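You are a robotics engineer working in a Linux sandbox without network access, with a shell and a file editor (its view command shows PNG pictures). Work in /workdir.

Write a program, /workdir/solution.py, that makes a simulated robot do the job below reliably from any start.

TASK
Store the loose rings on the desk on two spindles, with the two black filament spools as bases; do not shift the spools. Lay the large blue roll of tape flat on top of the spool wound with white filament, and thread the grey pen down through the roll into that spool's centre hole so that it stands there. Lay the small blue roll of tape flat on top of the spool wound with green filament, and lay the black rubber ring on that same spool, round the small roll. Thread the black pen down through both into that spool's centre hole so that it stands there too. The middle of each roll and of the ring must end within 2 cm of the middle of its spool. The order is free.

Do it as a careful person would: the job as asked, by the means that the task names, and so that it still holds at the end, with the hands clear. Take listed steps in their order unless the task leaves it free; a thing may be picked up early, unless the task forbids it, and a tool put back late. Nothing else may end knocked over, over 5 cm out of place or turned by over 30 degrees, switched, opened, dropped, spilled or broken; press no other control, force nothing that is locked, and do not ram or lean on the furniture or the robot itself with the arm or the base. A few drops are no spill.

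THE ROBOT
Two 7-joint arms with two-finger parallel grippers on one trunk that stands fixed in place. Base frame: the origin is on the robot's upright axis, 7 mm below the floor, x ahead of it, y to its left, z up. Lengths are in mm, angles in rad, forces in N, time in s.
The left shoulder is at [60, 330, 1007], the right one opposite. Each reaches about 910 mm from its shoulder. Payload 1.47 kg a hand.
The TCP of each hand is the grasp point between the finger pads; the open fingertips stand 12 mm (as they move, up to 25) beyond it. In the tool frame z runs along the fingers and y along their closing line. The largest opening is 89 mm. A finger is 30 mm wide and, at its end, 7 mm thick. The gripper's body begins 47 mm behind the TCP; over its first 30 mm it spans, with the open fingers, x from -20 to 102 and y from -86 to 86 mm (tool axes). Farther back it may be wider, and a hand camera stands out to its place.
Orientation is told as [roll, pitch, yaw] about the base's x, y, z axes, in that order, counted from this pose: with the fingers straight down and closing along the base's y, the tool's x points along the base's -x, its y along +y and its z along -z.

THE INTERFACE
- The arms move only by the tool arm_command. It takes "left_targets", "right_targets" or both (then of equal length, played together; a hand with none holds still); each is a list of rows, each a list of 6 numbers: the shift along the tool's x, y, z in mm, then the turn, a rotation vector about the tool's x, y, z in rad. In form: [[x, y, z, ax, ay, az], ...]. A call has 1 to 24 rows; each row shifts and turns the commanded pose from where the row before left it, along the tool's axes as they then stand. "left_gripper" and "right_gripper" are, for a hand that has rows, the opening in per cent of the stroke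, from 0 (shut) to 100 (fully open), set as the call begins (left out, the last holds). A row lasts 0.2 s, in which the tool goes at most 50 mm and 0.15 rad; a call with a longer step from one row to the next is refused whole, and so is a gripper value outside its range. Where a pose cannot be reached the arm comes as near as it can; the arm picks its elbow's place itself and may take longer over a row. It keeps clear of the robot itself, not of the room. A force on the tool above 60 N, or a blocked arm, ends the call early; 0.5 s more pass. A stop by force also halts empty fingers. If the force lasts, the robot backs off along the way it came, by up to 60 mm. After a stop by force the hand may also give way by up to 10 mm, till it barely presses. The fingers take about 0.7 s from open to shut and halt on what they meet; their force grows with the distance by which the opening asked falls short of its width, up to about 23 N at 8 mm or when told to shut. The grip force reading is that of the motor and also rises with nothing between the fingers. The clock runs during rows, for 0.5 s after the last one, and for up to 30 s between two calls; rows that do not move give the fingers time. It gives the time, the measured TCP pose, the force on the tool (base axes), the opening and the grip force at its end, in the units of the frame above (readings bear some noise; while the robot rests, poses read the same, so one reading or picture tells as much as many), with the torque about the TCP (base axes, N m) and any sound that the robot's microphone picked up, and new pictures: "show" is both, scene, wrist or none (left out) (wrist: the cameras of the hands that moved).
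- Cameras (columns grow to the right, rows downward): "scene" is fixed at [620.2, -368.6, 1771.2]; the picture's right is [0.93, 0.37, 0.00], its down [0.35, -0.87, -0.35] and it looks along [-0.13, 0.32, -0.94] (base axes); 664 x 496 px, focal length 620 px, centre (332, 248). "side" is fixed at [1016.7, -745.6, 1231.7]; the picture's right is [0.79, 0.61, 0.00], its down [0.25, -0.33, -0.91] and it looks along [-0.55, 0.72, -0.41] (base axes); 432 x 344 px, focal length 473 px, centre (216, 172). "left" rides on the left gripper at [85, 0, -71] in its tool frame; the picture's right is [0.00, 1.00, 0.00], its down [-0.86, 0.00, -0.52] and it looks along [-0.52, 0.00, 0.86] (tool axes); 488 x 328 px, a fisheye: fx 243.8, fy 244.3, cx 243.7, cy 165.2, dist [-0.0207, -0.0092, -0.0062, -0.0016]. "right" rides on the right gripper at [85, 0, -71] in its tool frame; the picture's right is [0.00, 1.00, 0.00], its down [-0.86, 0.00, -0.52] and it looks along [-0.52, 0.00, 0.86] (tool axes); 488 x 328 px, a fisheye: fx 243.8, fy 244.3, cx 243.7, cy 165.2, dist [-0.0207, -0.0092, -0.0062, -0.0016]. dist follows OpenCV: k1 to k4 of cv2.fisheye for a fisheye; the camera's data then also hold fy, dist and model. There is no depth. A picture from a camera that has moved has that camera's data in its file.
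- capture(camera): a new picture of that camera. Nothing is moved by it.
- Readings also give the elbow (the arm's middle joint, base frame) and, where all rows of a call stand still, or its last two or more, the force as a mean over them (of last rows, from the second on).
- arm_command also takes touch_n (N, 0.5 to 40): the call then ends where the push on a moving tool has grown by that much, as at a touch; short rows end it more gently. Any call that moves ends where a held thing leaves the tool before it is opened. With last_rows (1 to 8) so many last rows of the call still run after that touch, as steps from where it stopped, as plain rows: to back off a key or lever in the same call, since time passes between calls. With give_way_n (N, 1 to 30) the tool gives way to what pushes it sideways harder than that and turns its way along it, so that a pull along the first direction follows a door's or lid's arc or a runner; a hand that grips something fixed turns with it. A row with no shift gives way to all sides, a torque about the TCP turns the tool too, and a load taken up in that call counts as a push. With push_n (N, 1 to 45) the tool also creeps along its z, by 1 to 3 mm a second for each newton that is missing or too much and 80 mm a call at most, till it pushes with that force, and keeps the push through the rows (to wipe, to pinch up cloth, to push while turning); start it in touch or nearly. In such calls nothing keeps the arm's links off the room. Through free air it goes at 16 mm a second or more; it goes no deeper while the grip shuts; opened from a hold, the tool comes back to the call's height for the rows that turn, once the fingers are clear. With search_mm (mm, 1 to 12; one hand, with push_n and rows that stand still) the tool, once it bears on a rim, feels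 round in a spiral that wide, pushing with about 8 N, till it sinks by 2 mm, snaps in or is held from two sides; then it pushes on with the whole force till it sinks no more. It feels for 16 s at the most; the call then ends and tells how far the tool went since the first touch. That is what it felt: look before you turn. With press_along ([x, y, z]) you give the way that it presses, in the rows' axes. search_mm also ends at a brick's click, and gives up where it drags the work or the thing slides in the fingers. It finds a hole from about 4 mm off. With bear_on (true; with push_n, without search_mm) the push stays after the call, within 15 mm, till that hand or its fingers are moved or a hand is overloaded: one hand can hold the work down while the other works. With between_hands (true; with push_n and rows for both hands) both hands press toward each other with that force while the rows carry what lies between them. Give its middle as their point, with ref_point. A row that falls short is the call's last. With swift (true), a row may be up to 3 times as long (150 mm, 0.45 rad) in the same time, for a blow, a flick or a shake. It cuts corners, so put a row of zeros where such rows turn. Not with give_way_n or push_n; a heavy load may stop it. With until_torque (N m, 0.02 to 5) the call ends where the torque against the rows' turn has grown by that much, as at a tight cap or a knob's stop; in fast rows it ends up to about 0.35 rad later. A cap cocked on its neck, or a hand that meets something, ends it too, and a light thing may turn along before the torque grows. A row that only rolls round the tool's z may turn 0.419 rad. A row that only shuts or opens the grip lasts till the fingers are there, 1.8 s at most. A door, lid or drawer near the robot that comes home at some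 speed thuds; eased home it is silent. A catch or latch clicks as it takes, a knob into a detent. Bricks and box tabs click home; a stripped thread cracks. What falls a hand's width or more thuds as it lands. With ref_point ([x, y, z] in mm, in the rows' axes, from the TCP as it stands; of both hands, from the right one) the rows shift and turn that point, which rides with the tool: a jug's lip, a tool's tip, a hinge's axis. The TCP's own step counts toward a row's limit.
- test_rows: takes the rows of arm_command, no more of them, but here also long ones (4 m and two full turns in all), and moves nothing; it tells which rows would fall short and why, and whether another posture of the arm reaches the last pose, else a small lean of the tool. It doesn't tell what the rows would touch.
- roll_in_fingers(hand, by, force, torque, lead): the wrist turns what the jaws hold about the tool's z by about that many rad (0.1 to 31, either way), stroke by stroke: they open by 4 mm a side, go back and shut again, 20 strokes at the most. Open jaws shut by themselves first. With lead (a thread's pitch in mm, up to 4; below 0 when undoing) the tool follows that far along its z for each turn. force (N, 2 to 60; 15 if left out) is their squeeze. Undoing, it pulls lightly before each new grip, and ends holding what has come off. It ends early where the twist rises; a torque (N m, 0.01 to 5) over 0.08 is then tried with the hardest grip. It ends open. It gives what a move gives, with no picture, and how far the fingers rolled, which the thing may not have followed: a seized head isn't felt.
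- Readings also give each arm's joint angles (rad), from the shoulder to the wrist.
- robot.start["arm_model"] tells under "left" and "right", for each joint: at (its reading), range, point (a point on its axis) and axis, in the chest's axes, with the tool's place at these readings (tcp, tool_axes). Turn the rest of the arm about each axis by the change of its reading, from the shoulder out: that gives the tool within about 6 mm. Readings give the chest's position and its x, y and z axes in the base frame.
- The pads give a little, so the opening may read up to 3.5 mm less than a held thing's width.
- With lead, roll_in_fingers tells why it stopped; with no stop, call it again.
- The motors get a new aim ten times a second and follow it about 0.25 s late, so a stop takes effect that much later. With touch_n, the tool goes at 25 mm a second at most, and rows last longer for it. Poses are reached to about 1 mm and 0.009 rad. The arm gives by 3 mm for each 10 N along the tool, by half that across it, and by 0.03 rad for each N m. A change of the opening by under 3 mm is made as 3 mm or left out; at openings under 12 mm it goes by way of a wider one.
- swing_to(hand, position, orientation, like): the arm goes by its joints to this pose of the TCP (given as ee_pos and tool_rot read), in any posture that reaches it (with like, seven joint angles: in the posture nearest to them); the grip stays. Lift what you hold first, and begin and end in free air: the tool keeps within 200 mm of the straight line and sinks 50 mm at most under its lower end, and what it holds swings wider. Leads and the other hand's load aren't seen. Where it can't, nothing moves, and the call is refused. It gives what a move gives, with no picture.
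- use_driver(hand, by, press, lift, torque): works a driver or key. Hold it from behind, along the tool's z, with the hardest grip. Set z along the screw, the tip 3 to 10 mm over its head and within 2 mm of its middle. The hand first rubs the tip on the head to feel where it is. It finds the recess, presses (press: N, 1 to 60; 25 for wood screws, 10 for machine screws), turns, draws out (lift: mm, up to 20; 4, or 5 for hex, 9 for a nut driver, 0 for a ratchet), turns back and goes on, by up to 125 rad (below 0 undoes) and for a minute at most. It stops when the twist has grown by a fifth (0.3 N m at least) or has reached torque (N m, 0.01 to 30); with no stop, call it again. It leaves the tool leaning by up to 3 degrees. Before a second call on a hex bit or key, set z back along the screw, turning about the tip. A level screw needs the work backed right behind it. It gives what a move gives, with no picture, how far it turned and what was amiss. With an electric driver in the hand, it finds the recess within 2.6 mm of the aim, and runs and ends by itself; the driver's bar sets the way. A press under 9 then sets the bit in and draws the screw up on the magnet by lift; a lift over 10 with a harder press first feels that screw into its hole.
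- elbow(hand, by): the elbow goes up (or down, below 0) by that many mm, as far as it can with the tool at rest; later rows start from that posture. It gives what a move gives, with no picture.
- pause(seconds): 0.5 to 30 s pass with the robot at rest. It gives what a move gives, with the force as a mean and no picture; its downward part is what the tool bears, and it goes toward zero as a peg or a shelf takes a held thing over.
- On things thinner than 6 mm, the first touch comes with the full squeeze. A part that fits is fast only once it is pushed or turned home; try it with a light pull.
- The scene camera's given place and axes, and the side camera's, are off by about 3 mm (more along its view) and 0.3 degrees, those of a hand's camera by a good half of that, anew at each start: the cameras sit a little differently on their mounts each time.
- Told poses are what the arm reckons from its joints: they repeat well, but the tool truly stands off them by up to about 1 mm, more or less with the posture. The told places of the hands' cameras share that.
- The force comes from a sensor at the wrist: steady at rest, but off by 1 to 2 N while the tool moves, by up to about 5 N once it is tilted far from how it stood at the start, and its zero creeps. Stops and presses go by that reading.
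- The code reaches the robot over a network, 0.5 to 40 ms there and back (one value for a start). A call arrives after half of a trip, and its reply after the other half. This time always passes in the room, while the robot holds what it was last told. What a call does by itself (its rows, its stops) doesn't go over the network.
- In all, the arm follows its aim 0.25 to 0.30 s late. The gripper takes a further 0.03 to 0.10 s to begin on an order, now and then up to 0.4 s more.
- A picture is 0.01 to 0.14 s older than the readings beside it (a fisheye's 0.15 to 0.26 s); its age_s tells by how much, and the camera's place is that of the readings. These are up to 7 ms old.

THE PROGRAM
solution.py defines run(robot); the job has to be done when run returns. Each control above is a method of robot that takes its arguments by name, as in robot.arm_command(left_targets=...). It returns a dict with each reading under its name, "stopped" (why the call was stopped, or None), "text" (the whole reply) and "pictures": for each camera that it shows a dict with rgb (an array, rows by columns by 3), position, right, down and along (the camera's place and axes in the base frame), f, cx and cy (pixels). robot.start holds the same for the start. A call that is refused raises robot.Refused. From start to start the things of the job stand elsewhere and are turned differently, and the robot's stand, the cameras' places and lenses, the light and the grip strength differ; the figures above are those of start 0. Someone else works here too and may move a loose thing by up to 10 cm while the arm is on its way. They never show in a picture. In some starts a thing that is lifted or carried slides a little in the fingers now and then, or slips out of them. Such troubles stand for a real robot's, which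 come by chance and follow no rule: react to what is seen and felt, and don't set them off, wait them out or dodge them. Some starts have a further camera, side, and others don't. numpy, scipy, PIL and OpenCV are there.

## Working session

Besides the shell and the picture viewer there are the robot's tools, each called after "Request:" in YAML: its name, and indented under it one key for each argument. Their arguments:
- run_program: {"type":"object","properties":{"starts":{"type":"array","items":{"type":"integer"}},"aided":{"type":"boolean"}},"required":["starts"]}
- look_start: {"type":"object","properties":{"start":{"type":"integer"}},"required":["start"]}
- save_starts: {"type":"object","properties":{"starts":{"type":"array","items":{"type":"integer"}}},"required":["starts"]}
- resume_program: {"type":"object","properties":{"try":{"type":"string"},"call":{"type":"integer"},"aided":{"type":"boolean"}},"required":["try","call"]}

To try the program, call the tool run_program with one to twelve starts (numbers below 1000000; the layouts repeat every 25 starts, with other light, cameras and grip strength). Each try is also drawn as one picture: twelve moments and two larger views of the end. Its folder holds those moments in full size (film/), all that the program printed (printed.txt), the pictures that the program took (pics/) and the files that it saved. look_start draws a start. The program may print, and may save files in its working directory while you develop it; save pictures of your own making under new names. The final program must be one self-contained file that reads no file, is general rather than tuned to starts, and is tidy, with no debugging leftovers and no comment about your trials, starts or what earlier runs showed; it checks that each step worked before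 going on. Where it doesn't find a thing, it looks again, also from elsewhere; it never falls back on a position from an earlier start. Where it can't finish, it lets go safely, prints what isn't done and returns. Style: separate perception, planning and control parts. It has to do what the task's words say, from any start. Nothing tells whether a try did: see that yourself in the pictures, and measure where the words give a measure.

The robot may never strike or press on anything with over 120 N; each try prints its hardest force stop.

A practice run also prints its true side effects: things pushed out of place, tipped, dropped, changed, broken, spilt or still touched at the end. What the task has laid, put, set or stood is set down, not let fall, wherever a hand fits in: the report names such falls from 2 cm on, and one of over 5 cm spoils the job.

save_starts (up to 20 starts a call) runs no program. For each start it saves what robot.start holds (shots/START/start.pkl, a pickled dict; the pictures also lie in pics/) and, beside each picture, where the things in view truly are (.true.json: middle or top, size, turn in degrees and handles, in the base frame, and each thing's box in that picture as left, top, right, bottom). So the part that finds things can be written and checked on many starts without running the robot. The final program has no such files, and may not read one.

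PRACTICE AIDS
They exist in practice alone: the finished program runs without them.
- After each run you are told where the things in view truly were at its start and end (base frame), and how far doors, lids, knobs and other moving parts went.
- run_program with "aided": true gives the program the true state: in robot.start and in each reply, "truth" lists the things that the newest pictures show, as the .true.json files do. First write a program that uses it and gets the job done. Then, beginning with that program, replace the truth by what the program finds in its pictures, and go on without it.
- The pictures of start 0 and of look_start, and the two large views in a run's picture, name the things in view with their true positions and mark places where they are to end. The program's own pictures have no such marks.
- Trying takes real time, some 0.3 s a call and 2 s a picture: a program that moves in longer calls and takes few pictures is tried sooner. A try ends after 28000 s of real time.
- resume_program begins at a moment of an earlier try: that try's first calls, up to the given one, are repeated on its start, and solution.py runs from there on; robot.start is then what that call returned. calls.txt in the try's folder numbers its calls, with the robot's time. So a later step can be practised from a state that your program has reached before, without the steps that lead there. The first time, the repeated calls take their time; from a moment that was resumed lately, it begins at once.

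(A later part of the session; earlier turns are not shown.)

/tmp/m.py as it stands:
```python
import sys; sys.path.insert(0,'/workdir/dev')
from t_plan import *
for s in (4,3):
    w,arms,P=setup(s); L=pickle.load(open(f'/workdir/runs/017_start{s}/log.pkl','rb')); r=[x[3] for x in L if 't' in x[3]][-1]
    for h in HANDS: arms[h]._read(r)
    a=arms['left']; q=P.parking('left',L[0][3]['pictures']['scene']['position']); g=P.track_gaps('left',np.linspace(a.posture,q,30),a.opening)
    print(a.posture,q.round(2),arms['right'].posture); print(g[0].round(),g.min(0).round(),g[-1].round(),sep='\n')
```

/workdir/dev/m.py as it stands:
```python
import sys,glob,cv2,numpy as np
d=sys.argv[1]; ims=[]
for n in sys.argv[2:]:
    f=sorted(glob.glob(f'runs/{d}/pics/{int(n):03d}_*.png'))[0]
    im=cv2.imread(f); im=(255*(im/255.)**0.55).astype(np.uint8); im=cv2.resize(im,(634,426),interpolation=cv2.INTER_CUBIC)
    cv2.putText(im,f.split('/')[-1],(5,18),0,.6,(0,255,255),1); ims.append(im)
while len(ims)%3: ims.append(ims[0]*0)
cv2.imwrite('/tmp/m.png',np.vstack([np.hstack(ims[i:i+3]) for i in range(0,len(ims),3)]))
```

View /tmp/a.png

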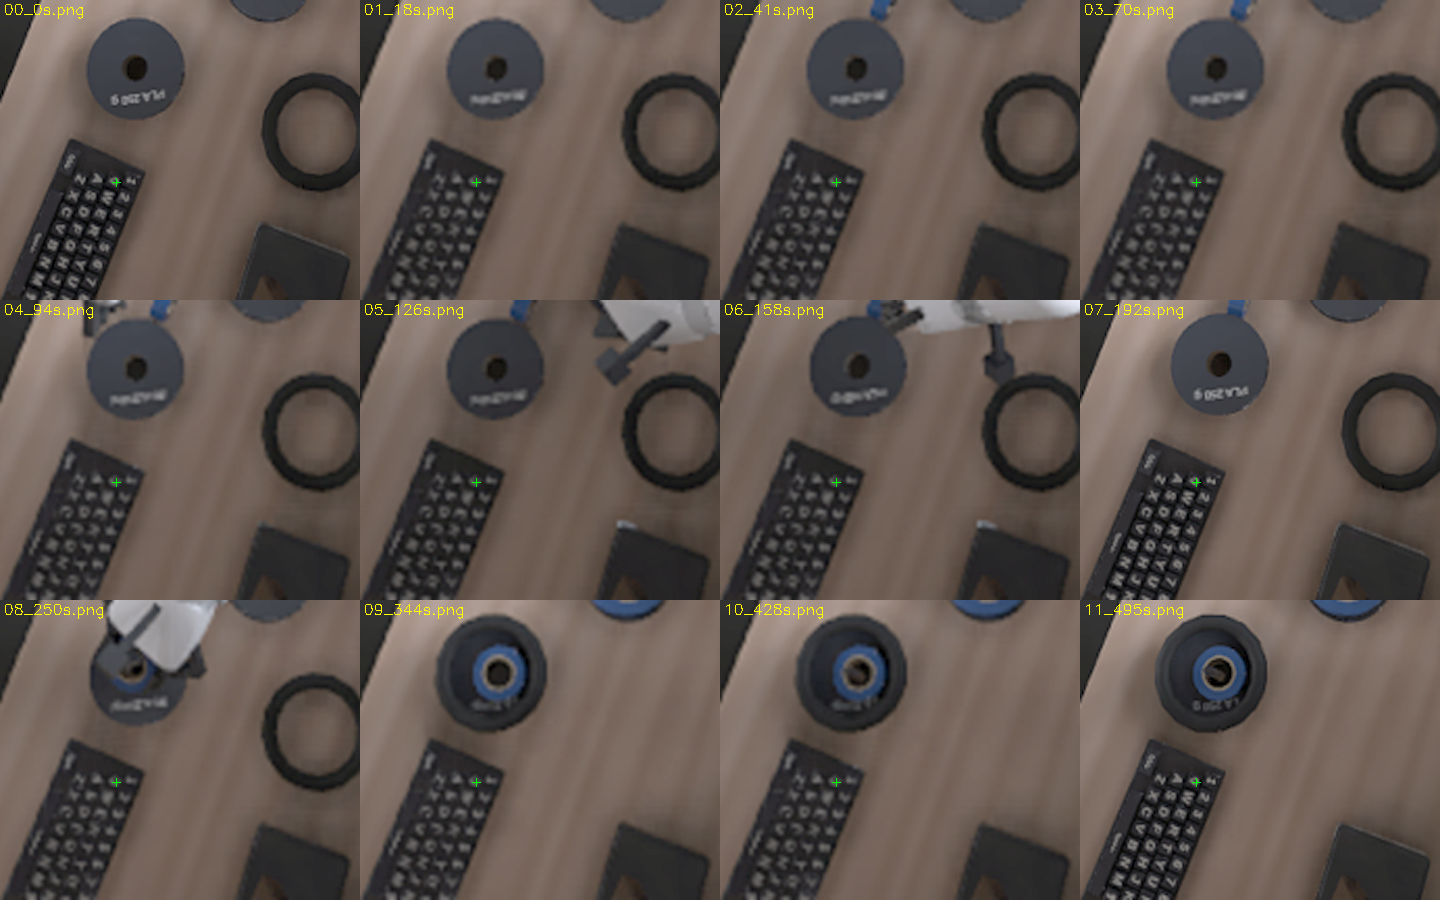

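```bash
cd /workdir && python dev/m.py 055_start306 25 31 90 99 109 113 126 131 143 149 176 182 187 191 199
```

```text
(no output)
```

View /tmp/m.png

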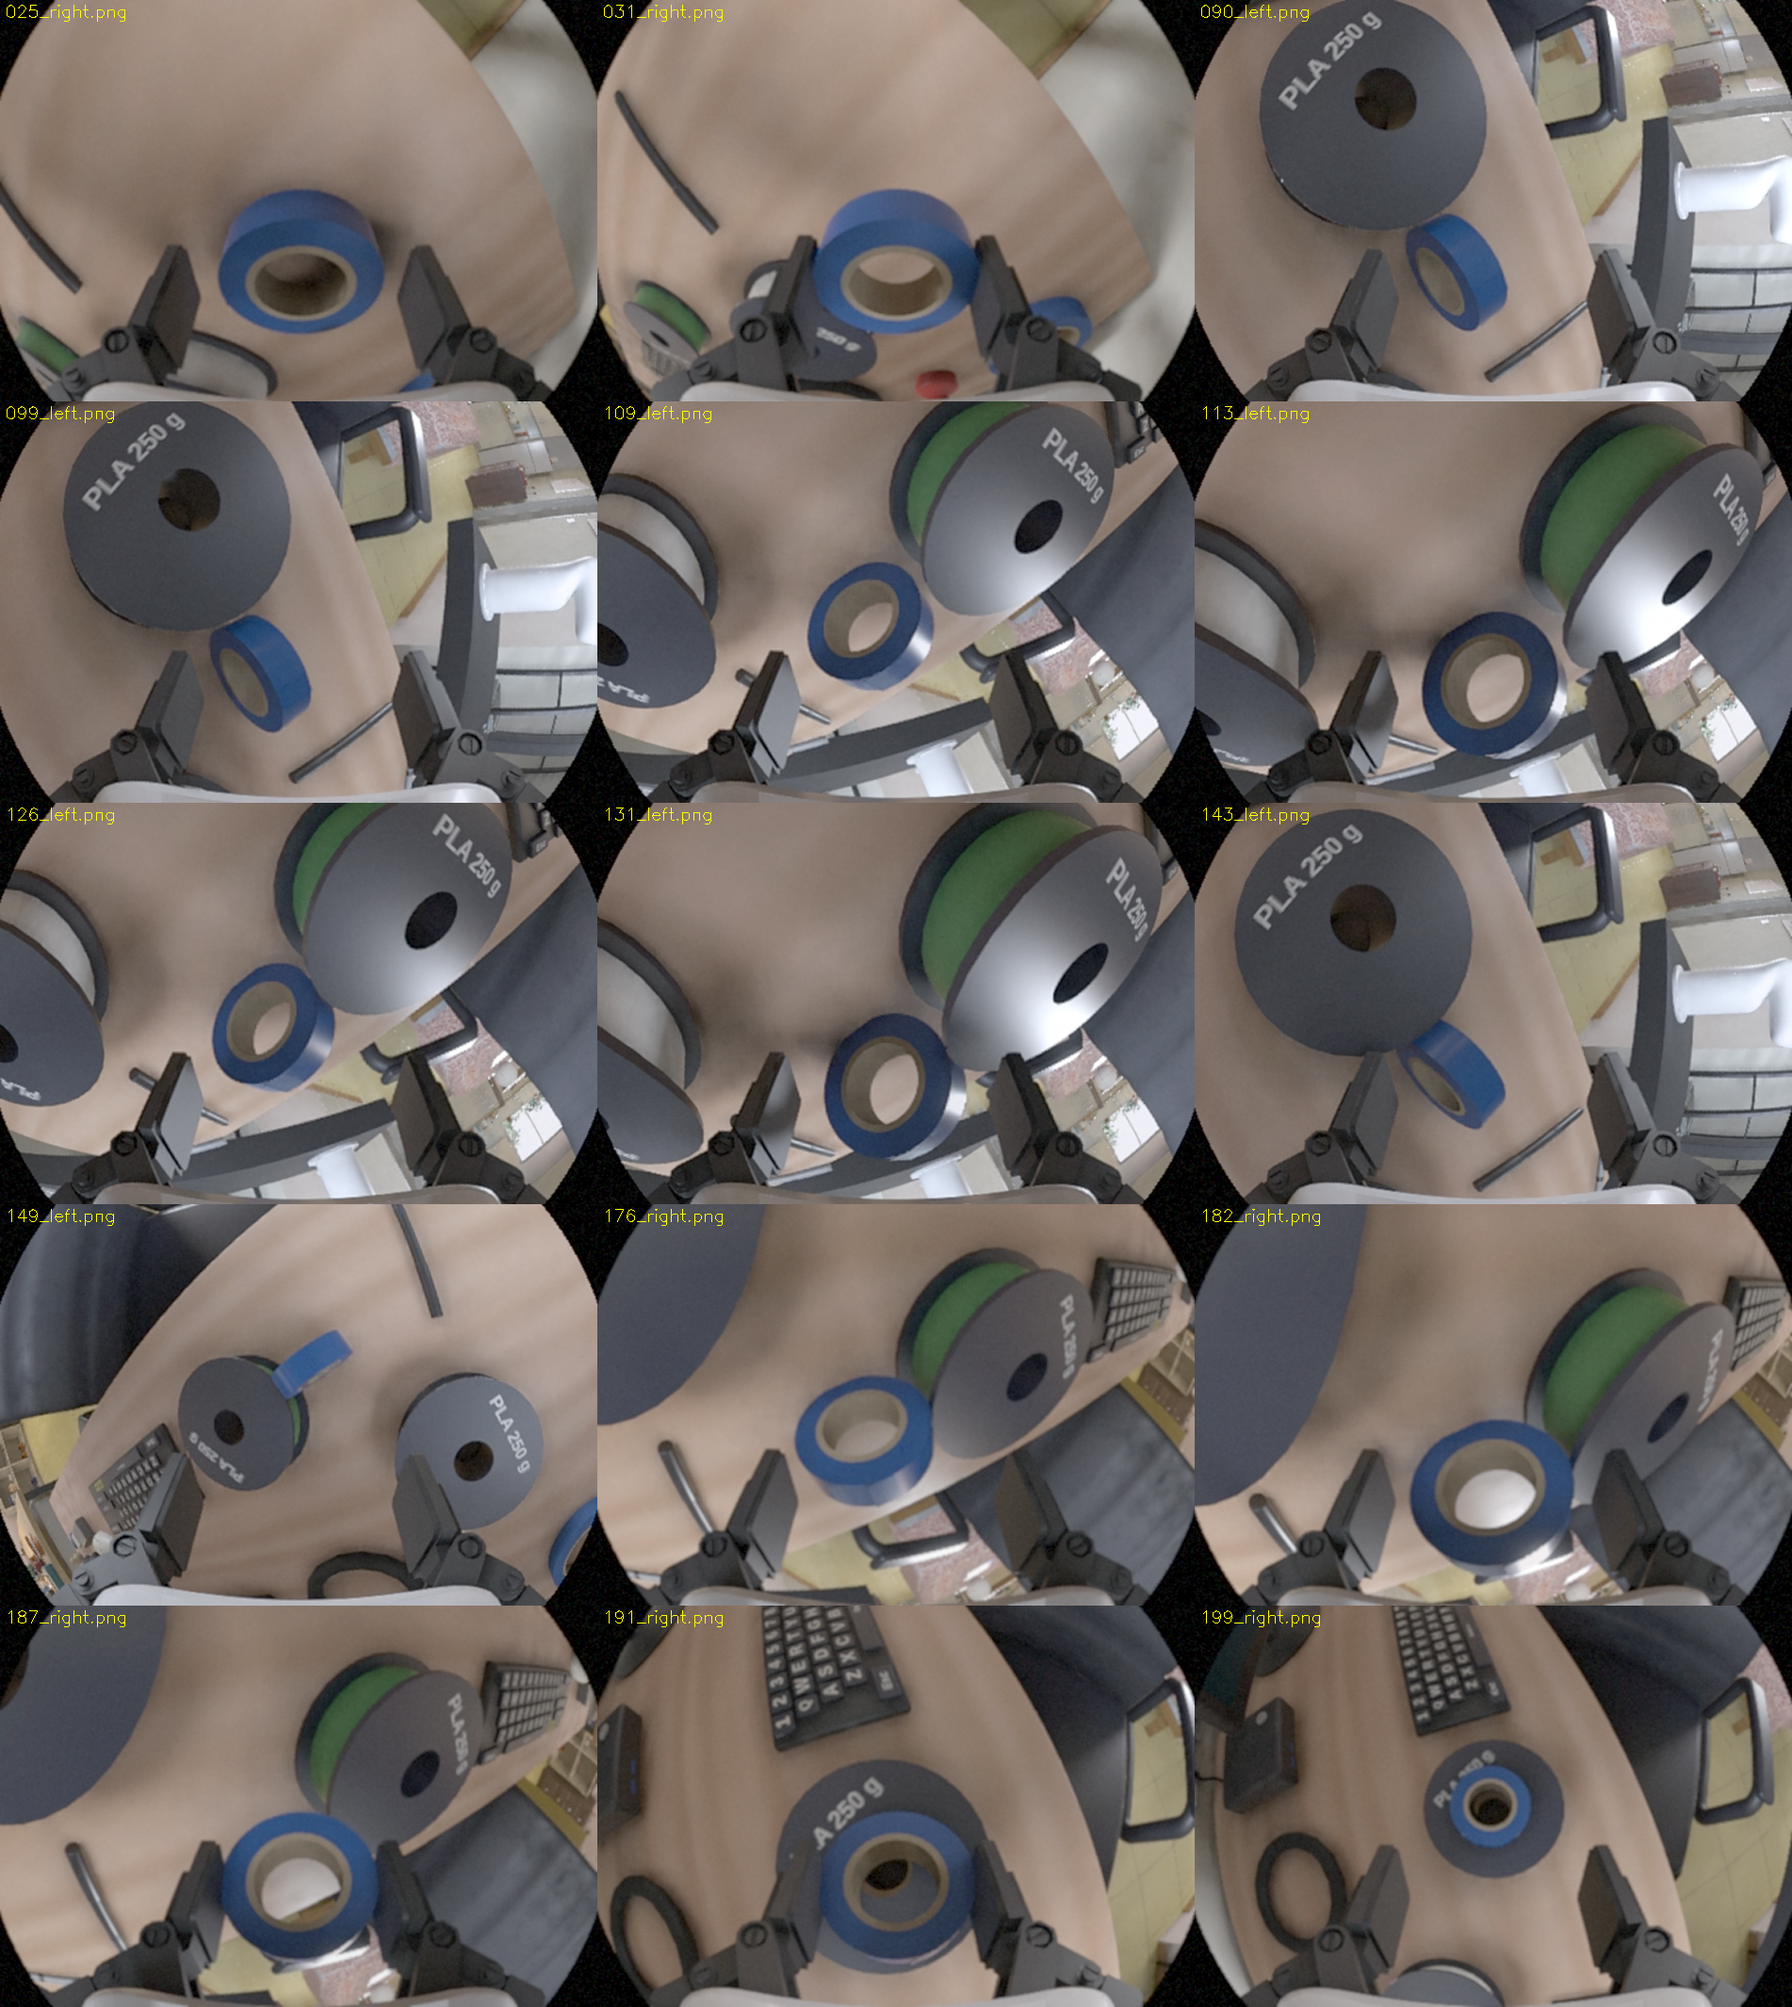

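```bash
cd /workdir && wc -l src/* && cat src/4_job.py | sed -n 1,420p
```

```text
  381 src/0_model.py
  596 src/1_perception.py
  515 src/2_planning.py
  111 src/3_control.py
  312 src/4_job.py
 1915 total
# ======================================================================================
# The job
# ======================================================================================

ROUNDS = 30
TRIES_PER_THING = 9
APPROACHES_PER_TRY = 6
LARGEST_LEAN = np.radians(19.0)
SLANTS = (0.2, 0.4, 0.6, 0.75, 0.9, 1.05)
# How far off the desk's height may be when the last touch bore it out, and otherwise.
DESK_FELT, DESK_UNSURE = 6.0, 13.0


class Job:
    """Stores one thing after the other; after any setback it lets go and looks at everything anew."""

    def __init__(self, robot):
        self.robot = robot
        self.arms = {hand: Arm(robot, hand) for hand in HANDS}
        scene = View(robot.start["pictures"]["scene"])
        self.world = World(find_desk(scene, USUAL_DESK_HEIGHT))
        self.tracker, self.planner = Tracker(self.world), Planner(self.world, self.arms, scene.eye)
        self.parked, self.lost_at = set(), {}
        self.tries = dict.fromkeys(BASE_OF, 0)
        self.round, self.desk_leeway = 0, DESK_UNSURE

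    def run(self):
        for self.round in range(ROUNDS):
            try:
                self.let_go()
                self.survey()
                if not self.next_thing():
                    break
                while name := self.next_thing():
                    self.tries[name] += 1
                    self.store(name)
            except Setback as setback:
                print(f"Setback: {setback}.")
        with suppress(Setback):
            self.let_go()
            self.park(*HANDS)
        for name in self.undone():
            trouble = f"is not on the {BASE_OF[name]}" if name in self.world.things else "was not found"
            print(f"Not done: the {name} {trouble}.")

    def undone(self):
        return [name for name in BASE_OF if not self.world.is_stored(name)]

    def next_thing(self):
        """The next thing to store, else a pen to straighten, else None."""
        due = [name for name in self.undone() if name in self.world.things and self.tries[name] < TRIES_PER_THING]
        due += [thing.name for thing in self.world.others()
                if thing.is_upright_pen and thing.tilt > LARGEST_LEAN and self.tries[thing.name] < TRIES_PER_THING / 2]
        return due[0] if due else None

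    # ---------------------------------------------------------------- getting about

    def travel(self, hand, posture):
        arm = self.arms[hand]
        if np.abs(posture - arm.posture).max() > 0.01:
            for stop in self.planner.route(hand, posture, arm.opening):
                arm.swing(stop)

    def park(self, *hands):
        for hand in hands:
            if hand not in self.parked:
                self.travel(hand, self.planner.parking(hand))
                self.parked.add(hand)

    def reach_out(self, hand, posture):
        """Brings one arm into a posture, with the other one out of the way."""
        self.park(other_hand(hand))
        self.parked.discard(hand)
        self.travel(hand, posture)
        return self.arms[hand]

    # ---------------------------------------------------------------- looking

    def look(self, arm):
        return Sight(arm.picture(), self.world.desk)

    def look_at(self, point, slant, distance, variant=0):
        """A hand camera's sight of a point, at about this slant; other variants look from other sides."""
        hands_out = [hand for hand in HANDS if hand not in self.parked]
        for angle, hands in product(sorted(SLANTS, key=lambda angle: abs(angle - slant)), (hands_out, HANDS)):
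            options = self.planner.viewpoints(point, hands, angle, distance)
            if variant < len(options):
                return self.look(self.reach_out(*options[variant]))
        raise Setback("no hand camera can be brought there")

    def survey(self):
        """Finds out where everything is."""
        self.park(*HANDS)
        view = View(self.robot.capture(camera="scene")["pictures"]["scene"])
        if self.tracker.knows_spools:
            self.survey_again(Sight(view, self.world.desk))
        else:
            self.world.desk, self.world.things = find_desk(view, USUAL_DESK_HEIGHT), {}
            self.survey_afresh(Sight(view, self.world.desk))

    def survey_afresh(self, scene):
        if toy := scene.toy():
            self.world.note(toy)
        unseen = [name for name in (*SPOOLS, *BASE_OF) if not self.tracker.locate(scene, name)]
        if not all(self.look_for(name) for name in unseen if name in SPOOLS):
            raise Setback("the spools were not both found")
        self.tracker.identify_spools([self.look_at(self.world.things[name].top, 0.8, 260.0, self.round % 4)
                                      for name in SPOOLS])
        for name in BASE_OF:
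            if name in unseen:
                self.look_for(name)

    def survey_again(self, scene):
        """What has been handled may lie anyhow, so the scene picture does not suffice for it."""
        seen = [name for spool in SPOOLS for name in self.inspect(spool)]
        in_scene = {name: self.tracker.locate(scene, name) for name in (*SPOOLS, *BASE_OF) if name not in seen}
        for name, found in in_scene.items():
            if self.tries.get(name) or not found:
                found |= self.look_for(name)
            if not found and name in SPOOLS:
                raise Setback(f"the {name} was not found")
            if not found:
                self.world.forget(name)

    def inspect(self, spool):
        """Looks closely at a spool and what should be on it. Returns the names of those that are there."""
        world, tracker = self.world, self.tracker
        names = [thing.name for thing in world.stack(spool)[1:]]
        sights = [self.look_at(world.things[spool].top, 0.6, 310.0, side) for side in range(3 if names else 1)]
        names = [name for name in names if not tracker.finds_hanging(sights, name)]
        seen = [spool] * any(tracker.confirm_stack(sight, spool).quality > LIKELY for sight in sights)
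        for name in names:
            is_measured = name in PENS and world.is_stored(name) and tracker.measure_lean(sights, name)
            if is_measured or any(tracker.confirm(sight, name) for sight in sights):
                seen.append(name)
            else:
                self.lose(world.things[name])
        return seen

    def lose(self, thing):
        self.lost_at[thing.name] = thing.foot
        self.world.forget(thing.name)

    def look_for(self, name):
        """Looks from three sides at the likely places of a thing, then all over. Tells whether it was found."""
        desk = self.world.desk
        places = [thing.centre for thing in self.world.others() if thing.name == name]
        places += [self.lost_at[name]] if name in self.lost_at else []
        for place in (*places, *desk.quarters()):
            with suppress(Setback):
                sights = [self.look_at(desk.below(place) + UP * 30.0, slant, 310.0, self.round % 3 + side)
                          for side, slant in enumerate((0.4, 0.6, 0.4))]
                if self.tracker.pinpoint(sights, name, place):
                    return True
        return False

    # ---------------------------------------------------------------- handling

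    def store(self, name):
        """Takes a thing to its spool, or makes a move that prepares for it."""
        for approach in range(APPROACHES_PER_TRY):
            grasp, goal = self.planner.next_move(name)
            try:
                if self.pick_up(grasp, goal):
                    self.carry(self.arms[grasp.hand], goal)
                    self.put_down(self.arms[grasp.hand], goal)
                    return
            except Setback as setback:
                if not isinstance(setback, Slip) or self.tries[name] > 2:
                    self.planner.failed.append(grasp)
                raise
            if approach > 2:
                self.planner.failed.append(grasp)
        raise Setback(f"the {name} could not be gripped")

    def pick_up(self, grasp, goal):
        """Comes down on a thing, looking at it at every stop, and grips it. Tells whether it is held."""
        name = grasp.thing.name
        arm = self.reach_out(grasp.hand, grasp.posture)
        arm.set_opening(grasp.opening)
        sight = self.look(arm)
        if not self.tracker.locate(sight, name):
            raise Setback(f"the {name} is no longer where it was")
        self.tracker.confirm_neighbours(sight, name)
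        grasp = self.planner.adjusted(grasp, goal)
        if not grasp:
            return False
        above, look = way_out(grasp.pose)
        arm.glide(above)
        if self.lies_ready(arm, grasp) and self.descend(arm, grasp) and self.lies_ready(arm, grasp):
            arm.set_opening(GRIPS[name].during)
            if arm.is_gripping and abs(arm.opening - GRIPS[name].width) < 6.0:
                arm.held, arm.trail = grasp.held, [arm.aim]
                self.world.forget(name)
                return True
            arm.set_opening(grasp.opening)
        arm.glide(above, look)
        return False

    def lies_ready(self, arm, grasp):
        name = grasp.thing.name
        return (self.tracker.confirm(self.look(arm), name, 3.0)
                and level_distance(self.world.things[name].centre, grasp.thing.centre) < 7.0)

    def descend(self, arm, grasp):
        """Lowers the open fingers to a grasp, feeling for the desk where they come close to it."""
        desk, leeway = self.world.desk, self.desk_leeway
        tip = lowest_fingertip(grasp.pose, grasp.opening)
        probing = tip[2] < desk.height + 4.0 and desk.inset(tip) > 8.0
        touched = (arm.feel(shifted(grasp.pose, UP * leeway), 5.0, 4.0)
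                   or arm.feel(shifted(grasp.pose, -UP * (leeway + 3.0) * probing), 1.0, 2.0))
        rise = arm.pose[2, 3] - grasp.pose[2, 3] + (tip[2] - desk.height if probing else 1.5) if touched else 0.0
        if probing:
            self.desk_leeway = DESK_FELT if touched and rise <= leeway else DESK_UNSURE
        if rise > (leeway if probing else DESK_FELT):
            return False
        if probing:
            self.world.set_desk_height(desk.height + rise)
        if touched or probing:
            arm.glide(shifted(grasp.pose, UP * rise))
        return True

    def carry(self, arm, goal):
        """Takes what an arm holds to just over its goal, once it is seen to sit well in the fingers."""
        way = self.plan_carry(arm, goal)
        first_legs = 2 if goal.is_upright_pen else 1
        arm.carry(way[:first_legs])
        arm.carry(self.plan_carry(arm, goal) if self.seat_has_changed(arm) else way[first_legs:])

    def plan_carry(self, arm, goal):
        way = self.planner.carry(arm.hand, arm.posture, arm.held, goal)
        if not way:
            raise Setback(f"there is no way to carry the {goal.name}")
        return way

    def seat_has_changed(self, arm):
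        """Notes how a held thing sits. Sliding and swinging look alike in a pen, so it feels for the desk too."""
        sight, pose, aim = self.look(arm), arm.pose, arm.aim
        if self.tracker.seat(sight, arm.held, pose) is arm.held:
            return False
        height = arm.held.moved(pose).foot[2] - self.world.desk.height
        if arm.held.moved(pose).is_upright_pen and height < 25.0:
            if arm.feel(shifted(aim, -UP * (height + 4.0)), 1.0, 1.5):
                slide = arm.held.moved(arm.pose).foot[2] - self.world.desk.height
                arm.held = replace(arm.held, centre=arm.held.centre - slide * arm.held.axis)
            arm.glide(aim)
        arm.held = self.tracker.seat(sight, arm.held, pose)
        return True

    def put_down(self, arm, goal):
        """Sets a held thing down at its goal and checks that it stays there."""
        name = goal.name
        if spool := self.world.base_under(goal):
            sight = self.look(arm)
            stack = self.tracker.confirm_stack(sight, spool, [arm.held.moved(arm.pose)])
            if stack.in_view > 0.5 and stack.quality < FAINT:
                raise Setback(f"the {spool} is no longer where it was")
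            if name not in PENS:
                arm.held = self.tracker.seat(sight, arm.held, arm.pose)
            goal = self.world.goal(name)
        if not any(self.lower(arm, entry, final, goal) for entry, final in descents(arm.held, goal, arm.aim[:3, :3])):
            raise Setback(f"the {name} did not go down to its place")
        self.world.note(replace(goal, centre=arm.held.moved(arm.pose).centre * LEVEL + goal.centre * UP))
        self.release(arm)
        sight = self.look(arm)
        for thing in self.world.stack(spool)[:0:-1] if spool and name == RING else [goal]:
            if self.tracker.finds_hanging([sight], thing.name) or not self.tracker.confirm(sight, thing.name):
                raise Setback(f"the {thing.name} is not seen where it was set down")

    def lower(self, arm, entry, final, goal):
        """Lowers a held thing until it bears. Tells whether that was at its goal; if not, it is raised again."""
        hover = shifted(entry, UP * self.planner.hover_height(goal))
        arm.glide(hover)
        if not arm.feel(shifted(entry, UP * 5.0), 3.0, 3.0):
            if entry is not final:
                arm.glide(shifted(final, UP * 4.0), stride=3.0)
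            arm.feel(shifted(final, -UP * 8.0), 1.0, 2.5)
        if arm.pose[2, 3] - final[2, 3] < (22.0 if goal.is_upright_pen else 9.0):
            return True
        arm.glide(hover)
        return False

    def release(self, arm):
        """Opens the fingers, at first only a little so that the thing can settle, and draws the hand back."""
        grip, arm.held = GRIPS[arm.held.name], None
        arm.set_opening(grip.width + 4.3)
        arm.rest(1.5)
        arm.set_opening(grip.after)
        way = way_out(arm.aim)
        while way and arm.kinematics.follow(arm.posture, way) is None:
            way = way[:-1]
        if way:
            arm.glide(*way)

    def let_go(self):
        """Frees the hands. What is still held goes back; what fell over its goal is looked for there first."""
        for arm in self.arms.values():
            if arm.held and arm.is_gripping:
                with suppress(Setback):
                    arm.glide(*arm.trail[:0:-1], shifted(arm.trail[0], UP * 25.0))
                    arm.feel(arm.trail[0], 1.0, 5.0)
            if arm.held:
                thing, goal = arm.held.moved(arm.pose), self.world.goal(arm.held.name)
                if level_distance(thing.foot, goal.foot) < 10.0:
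                    self.world.note(goal)
                else:
                    self.lose(thing)
                self.release(arm)


def run(robot):
    Job(robot).run()
```

```bash
cd /workdir && sed -n 1,300p src/2_planning.py
```

```text
# ======================================================================================
# Planning
# ======================================================================================

JOINT_MARGIN = 0.08
LEAST_ELBOW_BEND = 0.62
LEAST_WRIST_BEND = 0.3
BASE_BALLS, LINK_BALLS = 3, 11
ARMS_APART = 20.0
TRAVEL_MARGIN = 25.0
CARRY_MARGIN = 12.0
WORK_MARGIN = 2.5
APPROACH_HEIGHT = 35.0
LOOK_DISTANCE = 85.0
CAMERA_FREE_SIGHT = 0.35
PEN_LIFT = 10.0
PEN_SWAY = 0.2
GRASP_SEARCH_SECONDS, RELAY_SEARCH_SECONDS = 12.0, 30.0
# The ring is set down a little towards the hand, so that it rests firmly as the fingers open.
RING_OFFSET = 7.0
# The ring is carried this much higher than other things, as it can droop in the fingers.
RING_HEADROOM = 7.0


@dataclass(frozen=True)
class Grip:
    """A thing's width, the openings before, while and after it is held, and the fingertips' height over its foot."""
    width: float
    before: tuple
    during: float
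    after: float
    floor_gap: float


PEN_GRIP = Grip(9.2, (28.0, 20.0), 8.0, 26.0, 0.7)
GRIPS = {RING: Grip(20.0, (42.0, 29.0), 10.0, 30.0, 1.5), LARGE_ROLL: Grip(18.0, (42.0, 30.0), 10.0, 32.0, 5.0),
         SMALL_ROLL: Grip(62.0, (84.0, 72.0), 54.0, 72.0, 6.0), GREY_PEN: PEN_GRIP, BLACK_PEN: PEN_GRIP}


class Kinematics:
    """The geometry of one arm; every method takes a stack of postures or poses."""

    def __init__(self, model, chest):
        self.at = np.array(model["at"])
        self.points = np.array(model["point"]) + chest
        self.axes = unit(np.array(model["axis"]))
        tool_axes = Rotation.from_matrix(np.array(model["tool_axes"]).T).as_matrix()
        self.tool = make_pose(tool_axes, np.array(model["tcp"]) + chest)
        self.low, self.high = (np.array(model["range"]) + [JOINT_MARGIN, -JOINT_MARGIN]).T
        self.low[3], self.low[5] = LEAST_ELBOW_BEND, LEAST_WRIST_BEND
        self.shoulder = self.points[0]
        drawn_in = make_pose(turn(UP, np.pi) @ FINGERS_DOWN, self.shoulder + [265.0, 0.0, 70.0])
        self.fold = self.solve(drawn_in[None])[0][0, 1:6]

    def folded(self, heading, roll):
        """The posture with the hand drawn in, high and pointing down, at these angles of the outer joints."""
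        return np.r_[heading, self.fold, roll]

    def forward(self, joints):
        """The tool's poses, and a point on each joint's axis and that axis."""
        rotation, offset = np.tile(np.eye(3), (len(joints), 1, 1)), np.zeros((len(joints), 3))
        points, axes = [], []
        for point, axis, angle in zip(self.points, self.axes, (joints - self.at).T):
            points.append(rotation @ point + offset)
            axes.append(rotation @ axis)
            rotation = rotation @ turn(axis, angle)
            offset = points[-1] - rotation @ point
        return make_pose(rotation, offset) @ self.tool, np.stack(points, 1), np.stack(axes, 1)

    def pose(self, posture):
        return self.forward(posture[None])[0][0]

    def _step(self, joints, goals, damping, locked=()):
        """The least joint motion towards the goals, and how far off these are (m and rad)."""
        poses, points, axes = self.forward(joints)
        spin = goals[:, :3, :3] @ np.swapaxes(poses[:, :3, :3], 1, 2)
        error = np.c_[(goals[:, :3, 3] - poses[:, :3, 3]) / 1000, Rotation.from_matrix(spin).as_rotvec()]
        effect = np.concatenate([np.cross(axes, poses[:, None, :3, 3] - points) / 1000, axes], 2)
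        effect[:, list(locked)] = 0.0
        normal = np.swapaxes(effect, 1, 2) @ effect + damping * np.eye(6)
        return (effect @ np.linalg.solve(normal, error[..., None]))[..., 0], np.linalg.norm(error, axis=1)

    def slack(self, joints):
        """How far postures are from the nearest joint limit."""
        return np.minimum(joints - self.low, self.high - joints).min(-1)

    def solve(self, goals, swivel=0.0):
        """Elbow-up postures for the poses, and which of them are usable."""
        reach = goals[:, :3, 3] - 250.0 * goals[:, :3, 2] - self.shoulder
        joints = np.tile([0.0, 0.3, swivel, 1.7, 0.0, 1.15, 0.0], (len(goals), 1))
        joints[:, 0] = np.arctan2(reach[:, 1], reach[:, 0]) * np.sign(self.axes[0, 2])
        poses, _, axes = self.forward(joints)
        have, want = poses[:, :3, 1], goals[:, :3, 1]
        joints[:, 6] = np.arctan2((np.cross(have, want) * axes[:, 6]).sum(1), (have * want).sum(1))
        for damping in np.geomspace(1e-2, 1e-6, 18):
            step, error = self._step(joints, goals, damping, locked=[2])
            joints += step / np.maximum(1.0, np.abs(step).max(1, keepdims=True) / 0.4)
        joints = (joints + np.pi) % (2 * np.pi) - np.pi
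        return joints, (error < 5e-4) & (self.slack(joints) > 0)

    def follow(self, posture, waypoints, pivot=TCP):
        """The postures that the arm takes on straight lines through the poses; None if it cannot."""
        track, start = [posture], self.pose(posture)
        least_slack = min(0.0, self.slack(posture)) - 0.02
        for waypoint in waypoints:
            for goal in straight_line(start, waypoint, 14.0, 0.07, pivot):
                joints = track[-1][None]
                for _ in range(2):
                    step, error = self._step(joints, goal[None], 1e-6)
                    joints = joints + step
                jump = np.abs(joints[0] - track[-1]).max()
                if error[0] > 0.02 or jump > 0.3 or self.slack(joints[0]) < least_slack:
                    return None
                track.append(joints[0])
            start = waypoint
        return np.array(track)

    def balls(self, joints):
        """The tool's poses, and centres and radii of balls that enclose the links, from the base on."""
        poses, points, _ = self.forward(joints)
        shoulder, elbow, wrist = points[:, 1], points[:, 3], points[:, 5]
        centres = np.concatenate([np.linspace(shoulder - UP * 200.0, shoulder - UP * 100.0, 2, axis=1),
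                                  np.linspace(shoulder, elbow, 4, axis=1),
                                  np.linspace(elbow, wrist, 6, axis=1)[:, 1:]], 1)
        return poses, centres, np.full(centres.shape[1], 85.0)


def pinch_pose(point, closing, down, lean, depth, width):
    """The pose whose pads meet at a point, the fingertips reaching depth below it.

    The hand leans about its closing line; a lean above zero raises the camera's side.
    """
    ahead, slant = np.cross(closing, down), max(abs(lean), 1e-6)
    rotation = np.c_[ahead, closing, down] @ turn((0.0, 1.0, 0.0), lean)
    behind = depth * np.tan(slant)
    before = min(depth / np.tan(slant), FINGER_WIDTH / np.cos(slant) - behind)
    side = 1.0 if lean >= 0 else -1.0
    corner = point + down * depth - side * ahead * (before - behind) / 2
    return make_pose(rotation, corner - rotation @ [-side * FINGER_WIDTH / 2, 0.0, fingertip_reach(width)])


def way_out(pose, rise=APPROACH_HEIGHT):
    """The poses just over a work pose and farther back, from where the hand camera sees the work."""
    above = shifted(pose, UP * rise)
    return above, shifted(above, -LOOK_DISTANCE * pose[..., :3, 2])


@dataclass(frozen=True, eq=False)
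class Grasp:
    """A way to take a thing; hand and posture (at the look pose) are filled in by the planner."""
    thing: Thing
    pose: np.ndarray
    opening: float
    cost: float
    hand: str = None
    posture: np.ndarray = None

    @property
    def held(self):
        """The thing in the tool frame."""
        return self.thing.moved(np.linalg.inv(self.pose))


def ring_grasps(thing):
    """Grasps by the wall, or right across a thing that fits between the fingers."""
    shape, grip = thing.shape, GRIPS[thing.name]
    radius = 0.0 if 2 * shape.outer < FULL_OPENING else (shape.inner + shape.outer) / 2
    depth = shape.length / 2 - grip.floor_gap
    leans = np.radians([0, 10, -10, 20, -20, 28, 35, 42, 48, 54, 60])
    for spoke, side, lean in product(spokes(thing.axis, 24), (1, -1) if radius else (1,), leans):
        pose = pinch_pose(thing.centre + radius * spoke, side * spoke, -thing.axis, lean, depth, grip.width)
        for rank, opening in enumerate(grip.before):
            yield Grasp(thing, pose, opening, 3.0 * abs(lean) + 4.0 * lean ** 2 + 1.5 * rank)


def pen_grasps(pen, leans, offsets, depths):
    """Grasps at offsets from the middle towards either end, with the hand leaning over that end.

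    A pen that stands on its end is taken by its head, from any side. Each list begins with what is best.
    """
    if pen.is_upright_pen and not pen.is_leaning_pen:
        sides = product([pen.axis * np.sign(pen.axis[2])], spokes(pen.axis, 8))
    else:
        sides = product((pen.axis, -pen.axis), [-unit(UP - pen.axis * pen.axis[2])])
    for axis, down in sides:
        for choice in product(*map(enumerate, (np.radians(leans), offsets, depths, PEN_GRIP.before))):
            ranks, (lean, offset, depth, opening) = zip(*choice)
            pose = pinch_pose(pen.centre + offset * axis, np.cross(axis, down), down, lean, depth, PEN_GRIP.width)
            yield Grasp(replace(pen, axis=axis), pose, opening, np.dot(ranks, (0.4, 0.4, 1.5, 1.5)))


def grasps_for(thing, goal, is_perched):
    """The ways to take a thing to its goal. A pen that is to stand is taken near its head, at a slant."""
    if thing.name not in PENS:
        return list(ring_grasps(thing))
    depths = [10.0] * is_perched + [PEN_SHAPE.outer - PEN_GRIP.floor_gap]
    if goal.is_upright_pen:
        return list(pen_grasps(thing, (45, 38, 52, 30, 22), (42.0, 30.0, 52.0), depths))
    return list(pen_grasps(thing, (0, 15, -15, 30, 45), (0.0, 20.0, -20.0, 40.0, -40.0, 52.0, 61.0), depths))


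def set_down_pose(held, goal, rotation):
    """The tool pose, turned as little as possible from a rotation, that brings a held thing to its goal."""
    rotation = least_turn(rotation @ held.axis, goal.axis) @ rotation
    offset = rotation @ held.centre
    return make_pose(rotation, goal.centre - offset - RING_OFFSET * unit(offset * LEVEL) * (held.name == RING))


def set_down_poses(held, goal):
    """The tool poses that bring a held thing to its goal, turned every way about the vertical that serves."""
    if goal.tilt < 1.0:
        pose, headings = set_down_pose(held, goal, FINGERS_DOWN), np.radians(np.arange(0, 360, 10))
    else:
        pose = set_down_pose(held, replace(goal, axis=np.array([1.0, 0.0, 0.0])), FINGERS_DOWN)
        headings = np.arctan2(goal.axis[1], goal.axis[0]) + np.array([0.0, np.pi])
    return make_pose(turn(UP, headings), goal.centre) @ shifted(pose, -goal.centre)


def descents(held, goal, rotation):
    """Ways to lower a thing, the best first: the pose to come down over, and the one to end at.

    The grip squashes the ring towards the hand, so it passes the small roll farther out.
    """
    final = set_down_pose(held, goal, rotation)
    ahead = unit(final[:3, :3] @ held.foot * LEVEL)
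    if held.name == RING:
        return [(shifted(final, (RING_OFFSET + offset) * ahead), final) for offset in (2.0, 7.0, -3.0)]
    offsets = (0.0, -9.0, 9.0) if goal.is_upright_pen else (0.0, 0.0)
    return [(shifted(final, offset * ahead),) * 2 for offset in offsets]


def likeness(poses, pose):
    """From 0 to 1, how near poses are to another one."""
    difference = (poses - pose)[:, :3] / [1.0, 1.0, 1.0, 60.0]
    return np.exp(-(difference ** 2).sum((1, 2)))


def crowding(clearance):
    """The cost of passing close to something."""
    return 4.0 * np.clip(1 - clearance / 22.0, 0.0, None) ** 2


def for_at_most(seconds, options):
    """Goes through the options until so much computing time is spent."""
    deadline = process_time() + seconds
    return takewhile(lambda _: process_time() < deadline, options)


class Planner:
    """Chooses grasps, set-down poses and ways that are in reach and clear of everything known."""

    def __init__(self, world, arms, scene_eye):
        self.world, self.arms, self.scene_eye = world, arms, scene_eye
        self.parking_headings = {hand: self._parking_heading(hand) for hand in HANDS}
        self.failed = []

    def gaps(self, centres, radii, ignore=(), may_touch_desk=False):
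        """For each set of balls, its distance from each obstacle."""
        heights = self.world.desk.distance(centres)
        distances = [np.where(may_touch_desk & (heights > -0.5), np.inf, heights)]
        sway = PEN_SWAY * np.clip(heights, 0.0, PEN_SHAPE.length)
        distances += [thing.distance(centres) - sway * thing.is_upright_pen for thing in self.world.others(*ignore)]
        distances += self.world.desk.fitting_distances(centres)
        return np.stack([(distance - radii).min(-1) for distance in distances], -1)

    def hand_clearance(self, poses, opening, ignore):
        """The hand's clearance at work, where the fingers are meant to come down to the desk."""
        centres, radii, is_finger = hand_balls(opening)
        return self.gaps(apply(poses, centres), radii, ignore, is_finger).min(-1)

    def _body(self, hand, track, opening):
        poses, centres, radii = self.arms[hand].kinematics.balls(track)
        hand_centres, hand_radii, _ = hand_balls(round(opening))
        return np.concatenate([centres, apply(poses, hand_centres)], 1), np.r_[radii, hand_radii]

    def track_gaps(self, hand, track, opening, other_posture, ignore=()):
        """For each posture, the arm's distance from each obstacle and the other arm, and the hand's from its base."""
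        centres, radii = self._body(hand, track, opening)
        other_centres, other_radii = self._body(other_hand(hand), other_posture[None], FULL_OPENING)
        robot = [[(cdist(own, other_centres[0]) - other_radii - radii[:, None]).min() - ARMS_APART,
                  (cdist(own[LINK_BALLS:], own[:BASE_BALLS]) - radii[:BASE_BALLS] - radii[LINK_BALLS:, None]).min()]
                 for own in centres]
        return np.c_[self.gaps(centres[:, BASE_BALLS:], radii[BASE_BALLS:], ignore), robot]

    @staticmethod
    def keeps_clear(gaps, margin):
        """Whether a way keeps the margin, or at least the distance that its two ends have."""
        return bool((gaps >= np.minimum(margin, np.minimum(gaps[0], gaps[-1]) - 1.5)).all())

    def route(self, hand, goal, opening):
        """Postures through which the empty arm can swing to a posture."""
        start, other_posture = self.arms[hand].posture, self.arms[other_hand(hand)].posture
        for margin, detour in self._detours(self.arms[hand].kinematics, start, goal):
            stops = [start, *detour, goal]
            legs = [np.linspace(a, b, 3 + int(np.abs((b - a) * [4, 4, 3, 3, 2, 2, 1]).max() / 0.15))
                    for a, b in zip(stops, stops[1:])]
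            if self.keeps_clear(self.track_gaps(hand, np.concatenate(legs), opening, other_posture), margin):
                return stops[1:]
        raise Setback(f"the {hand} arm has no clear way")
```

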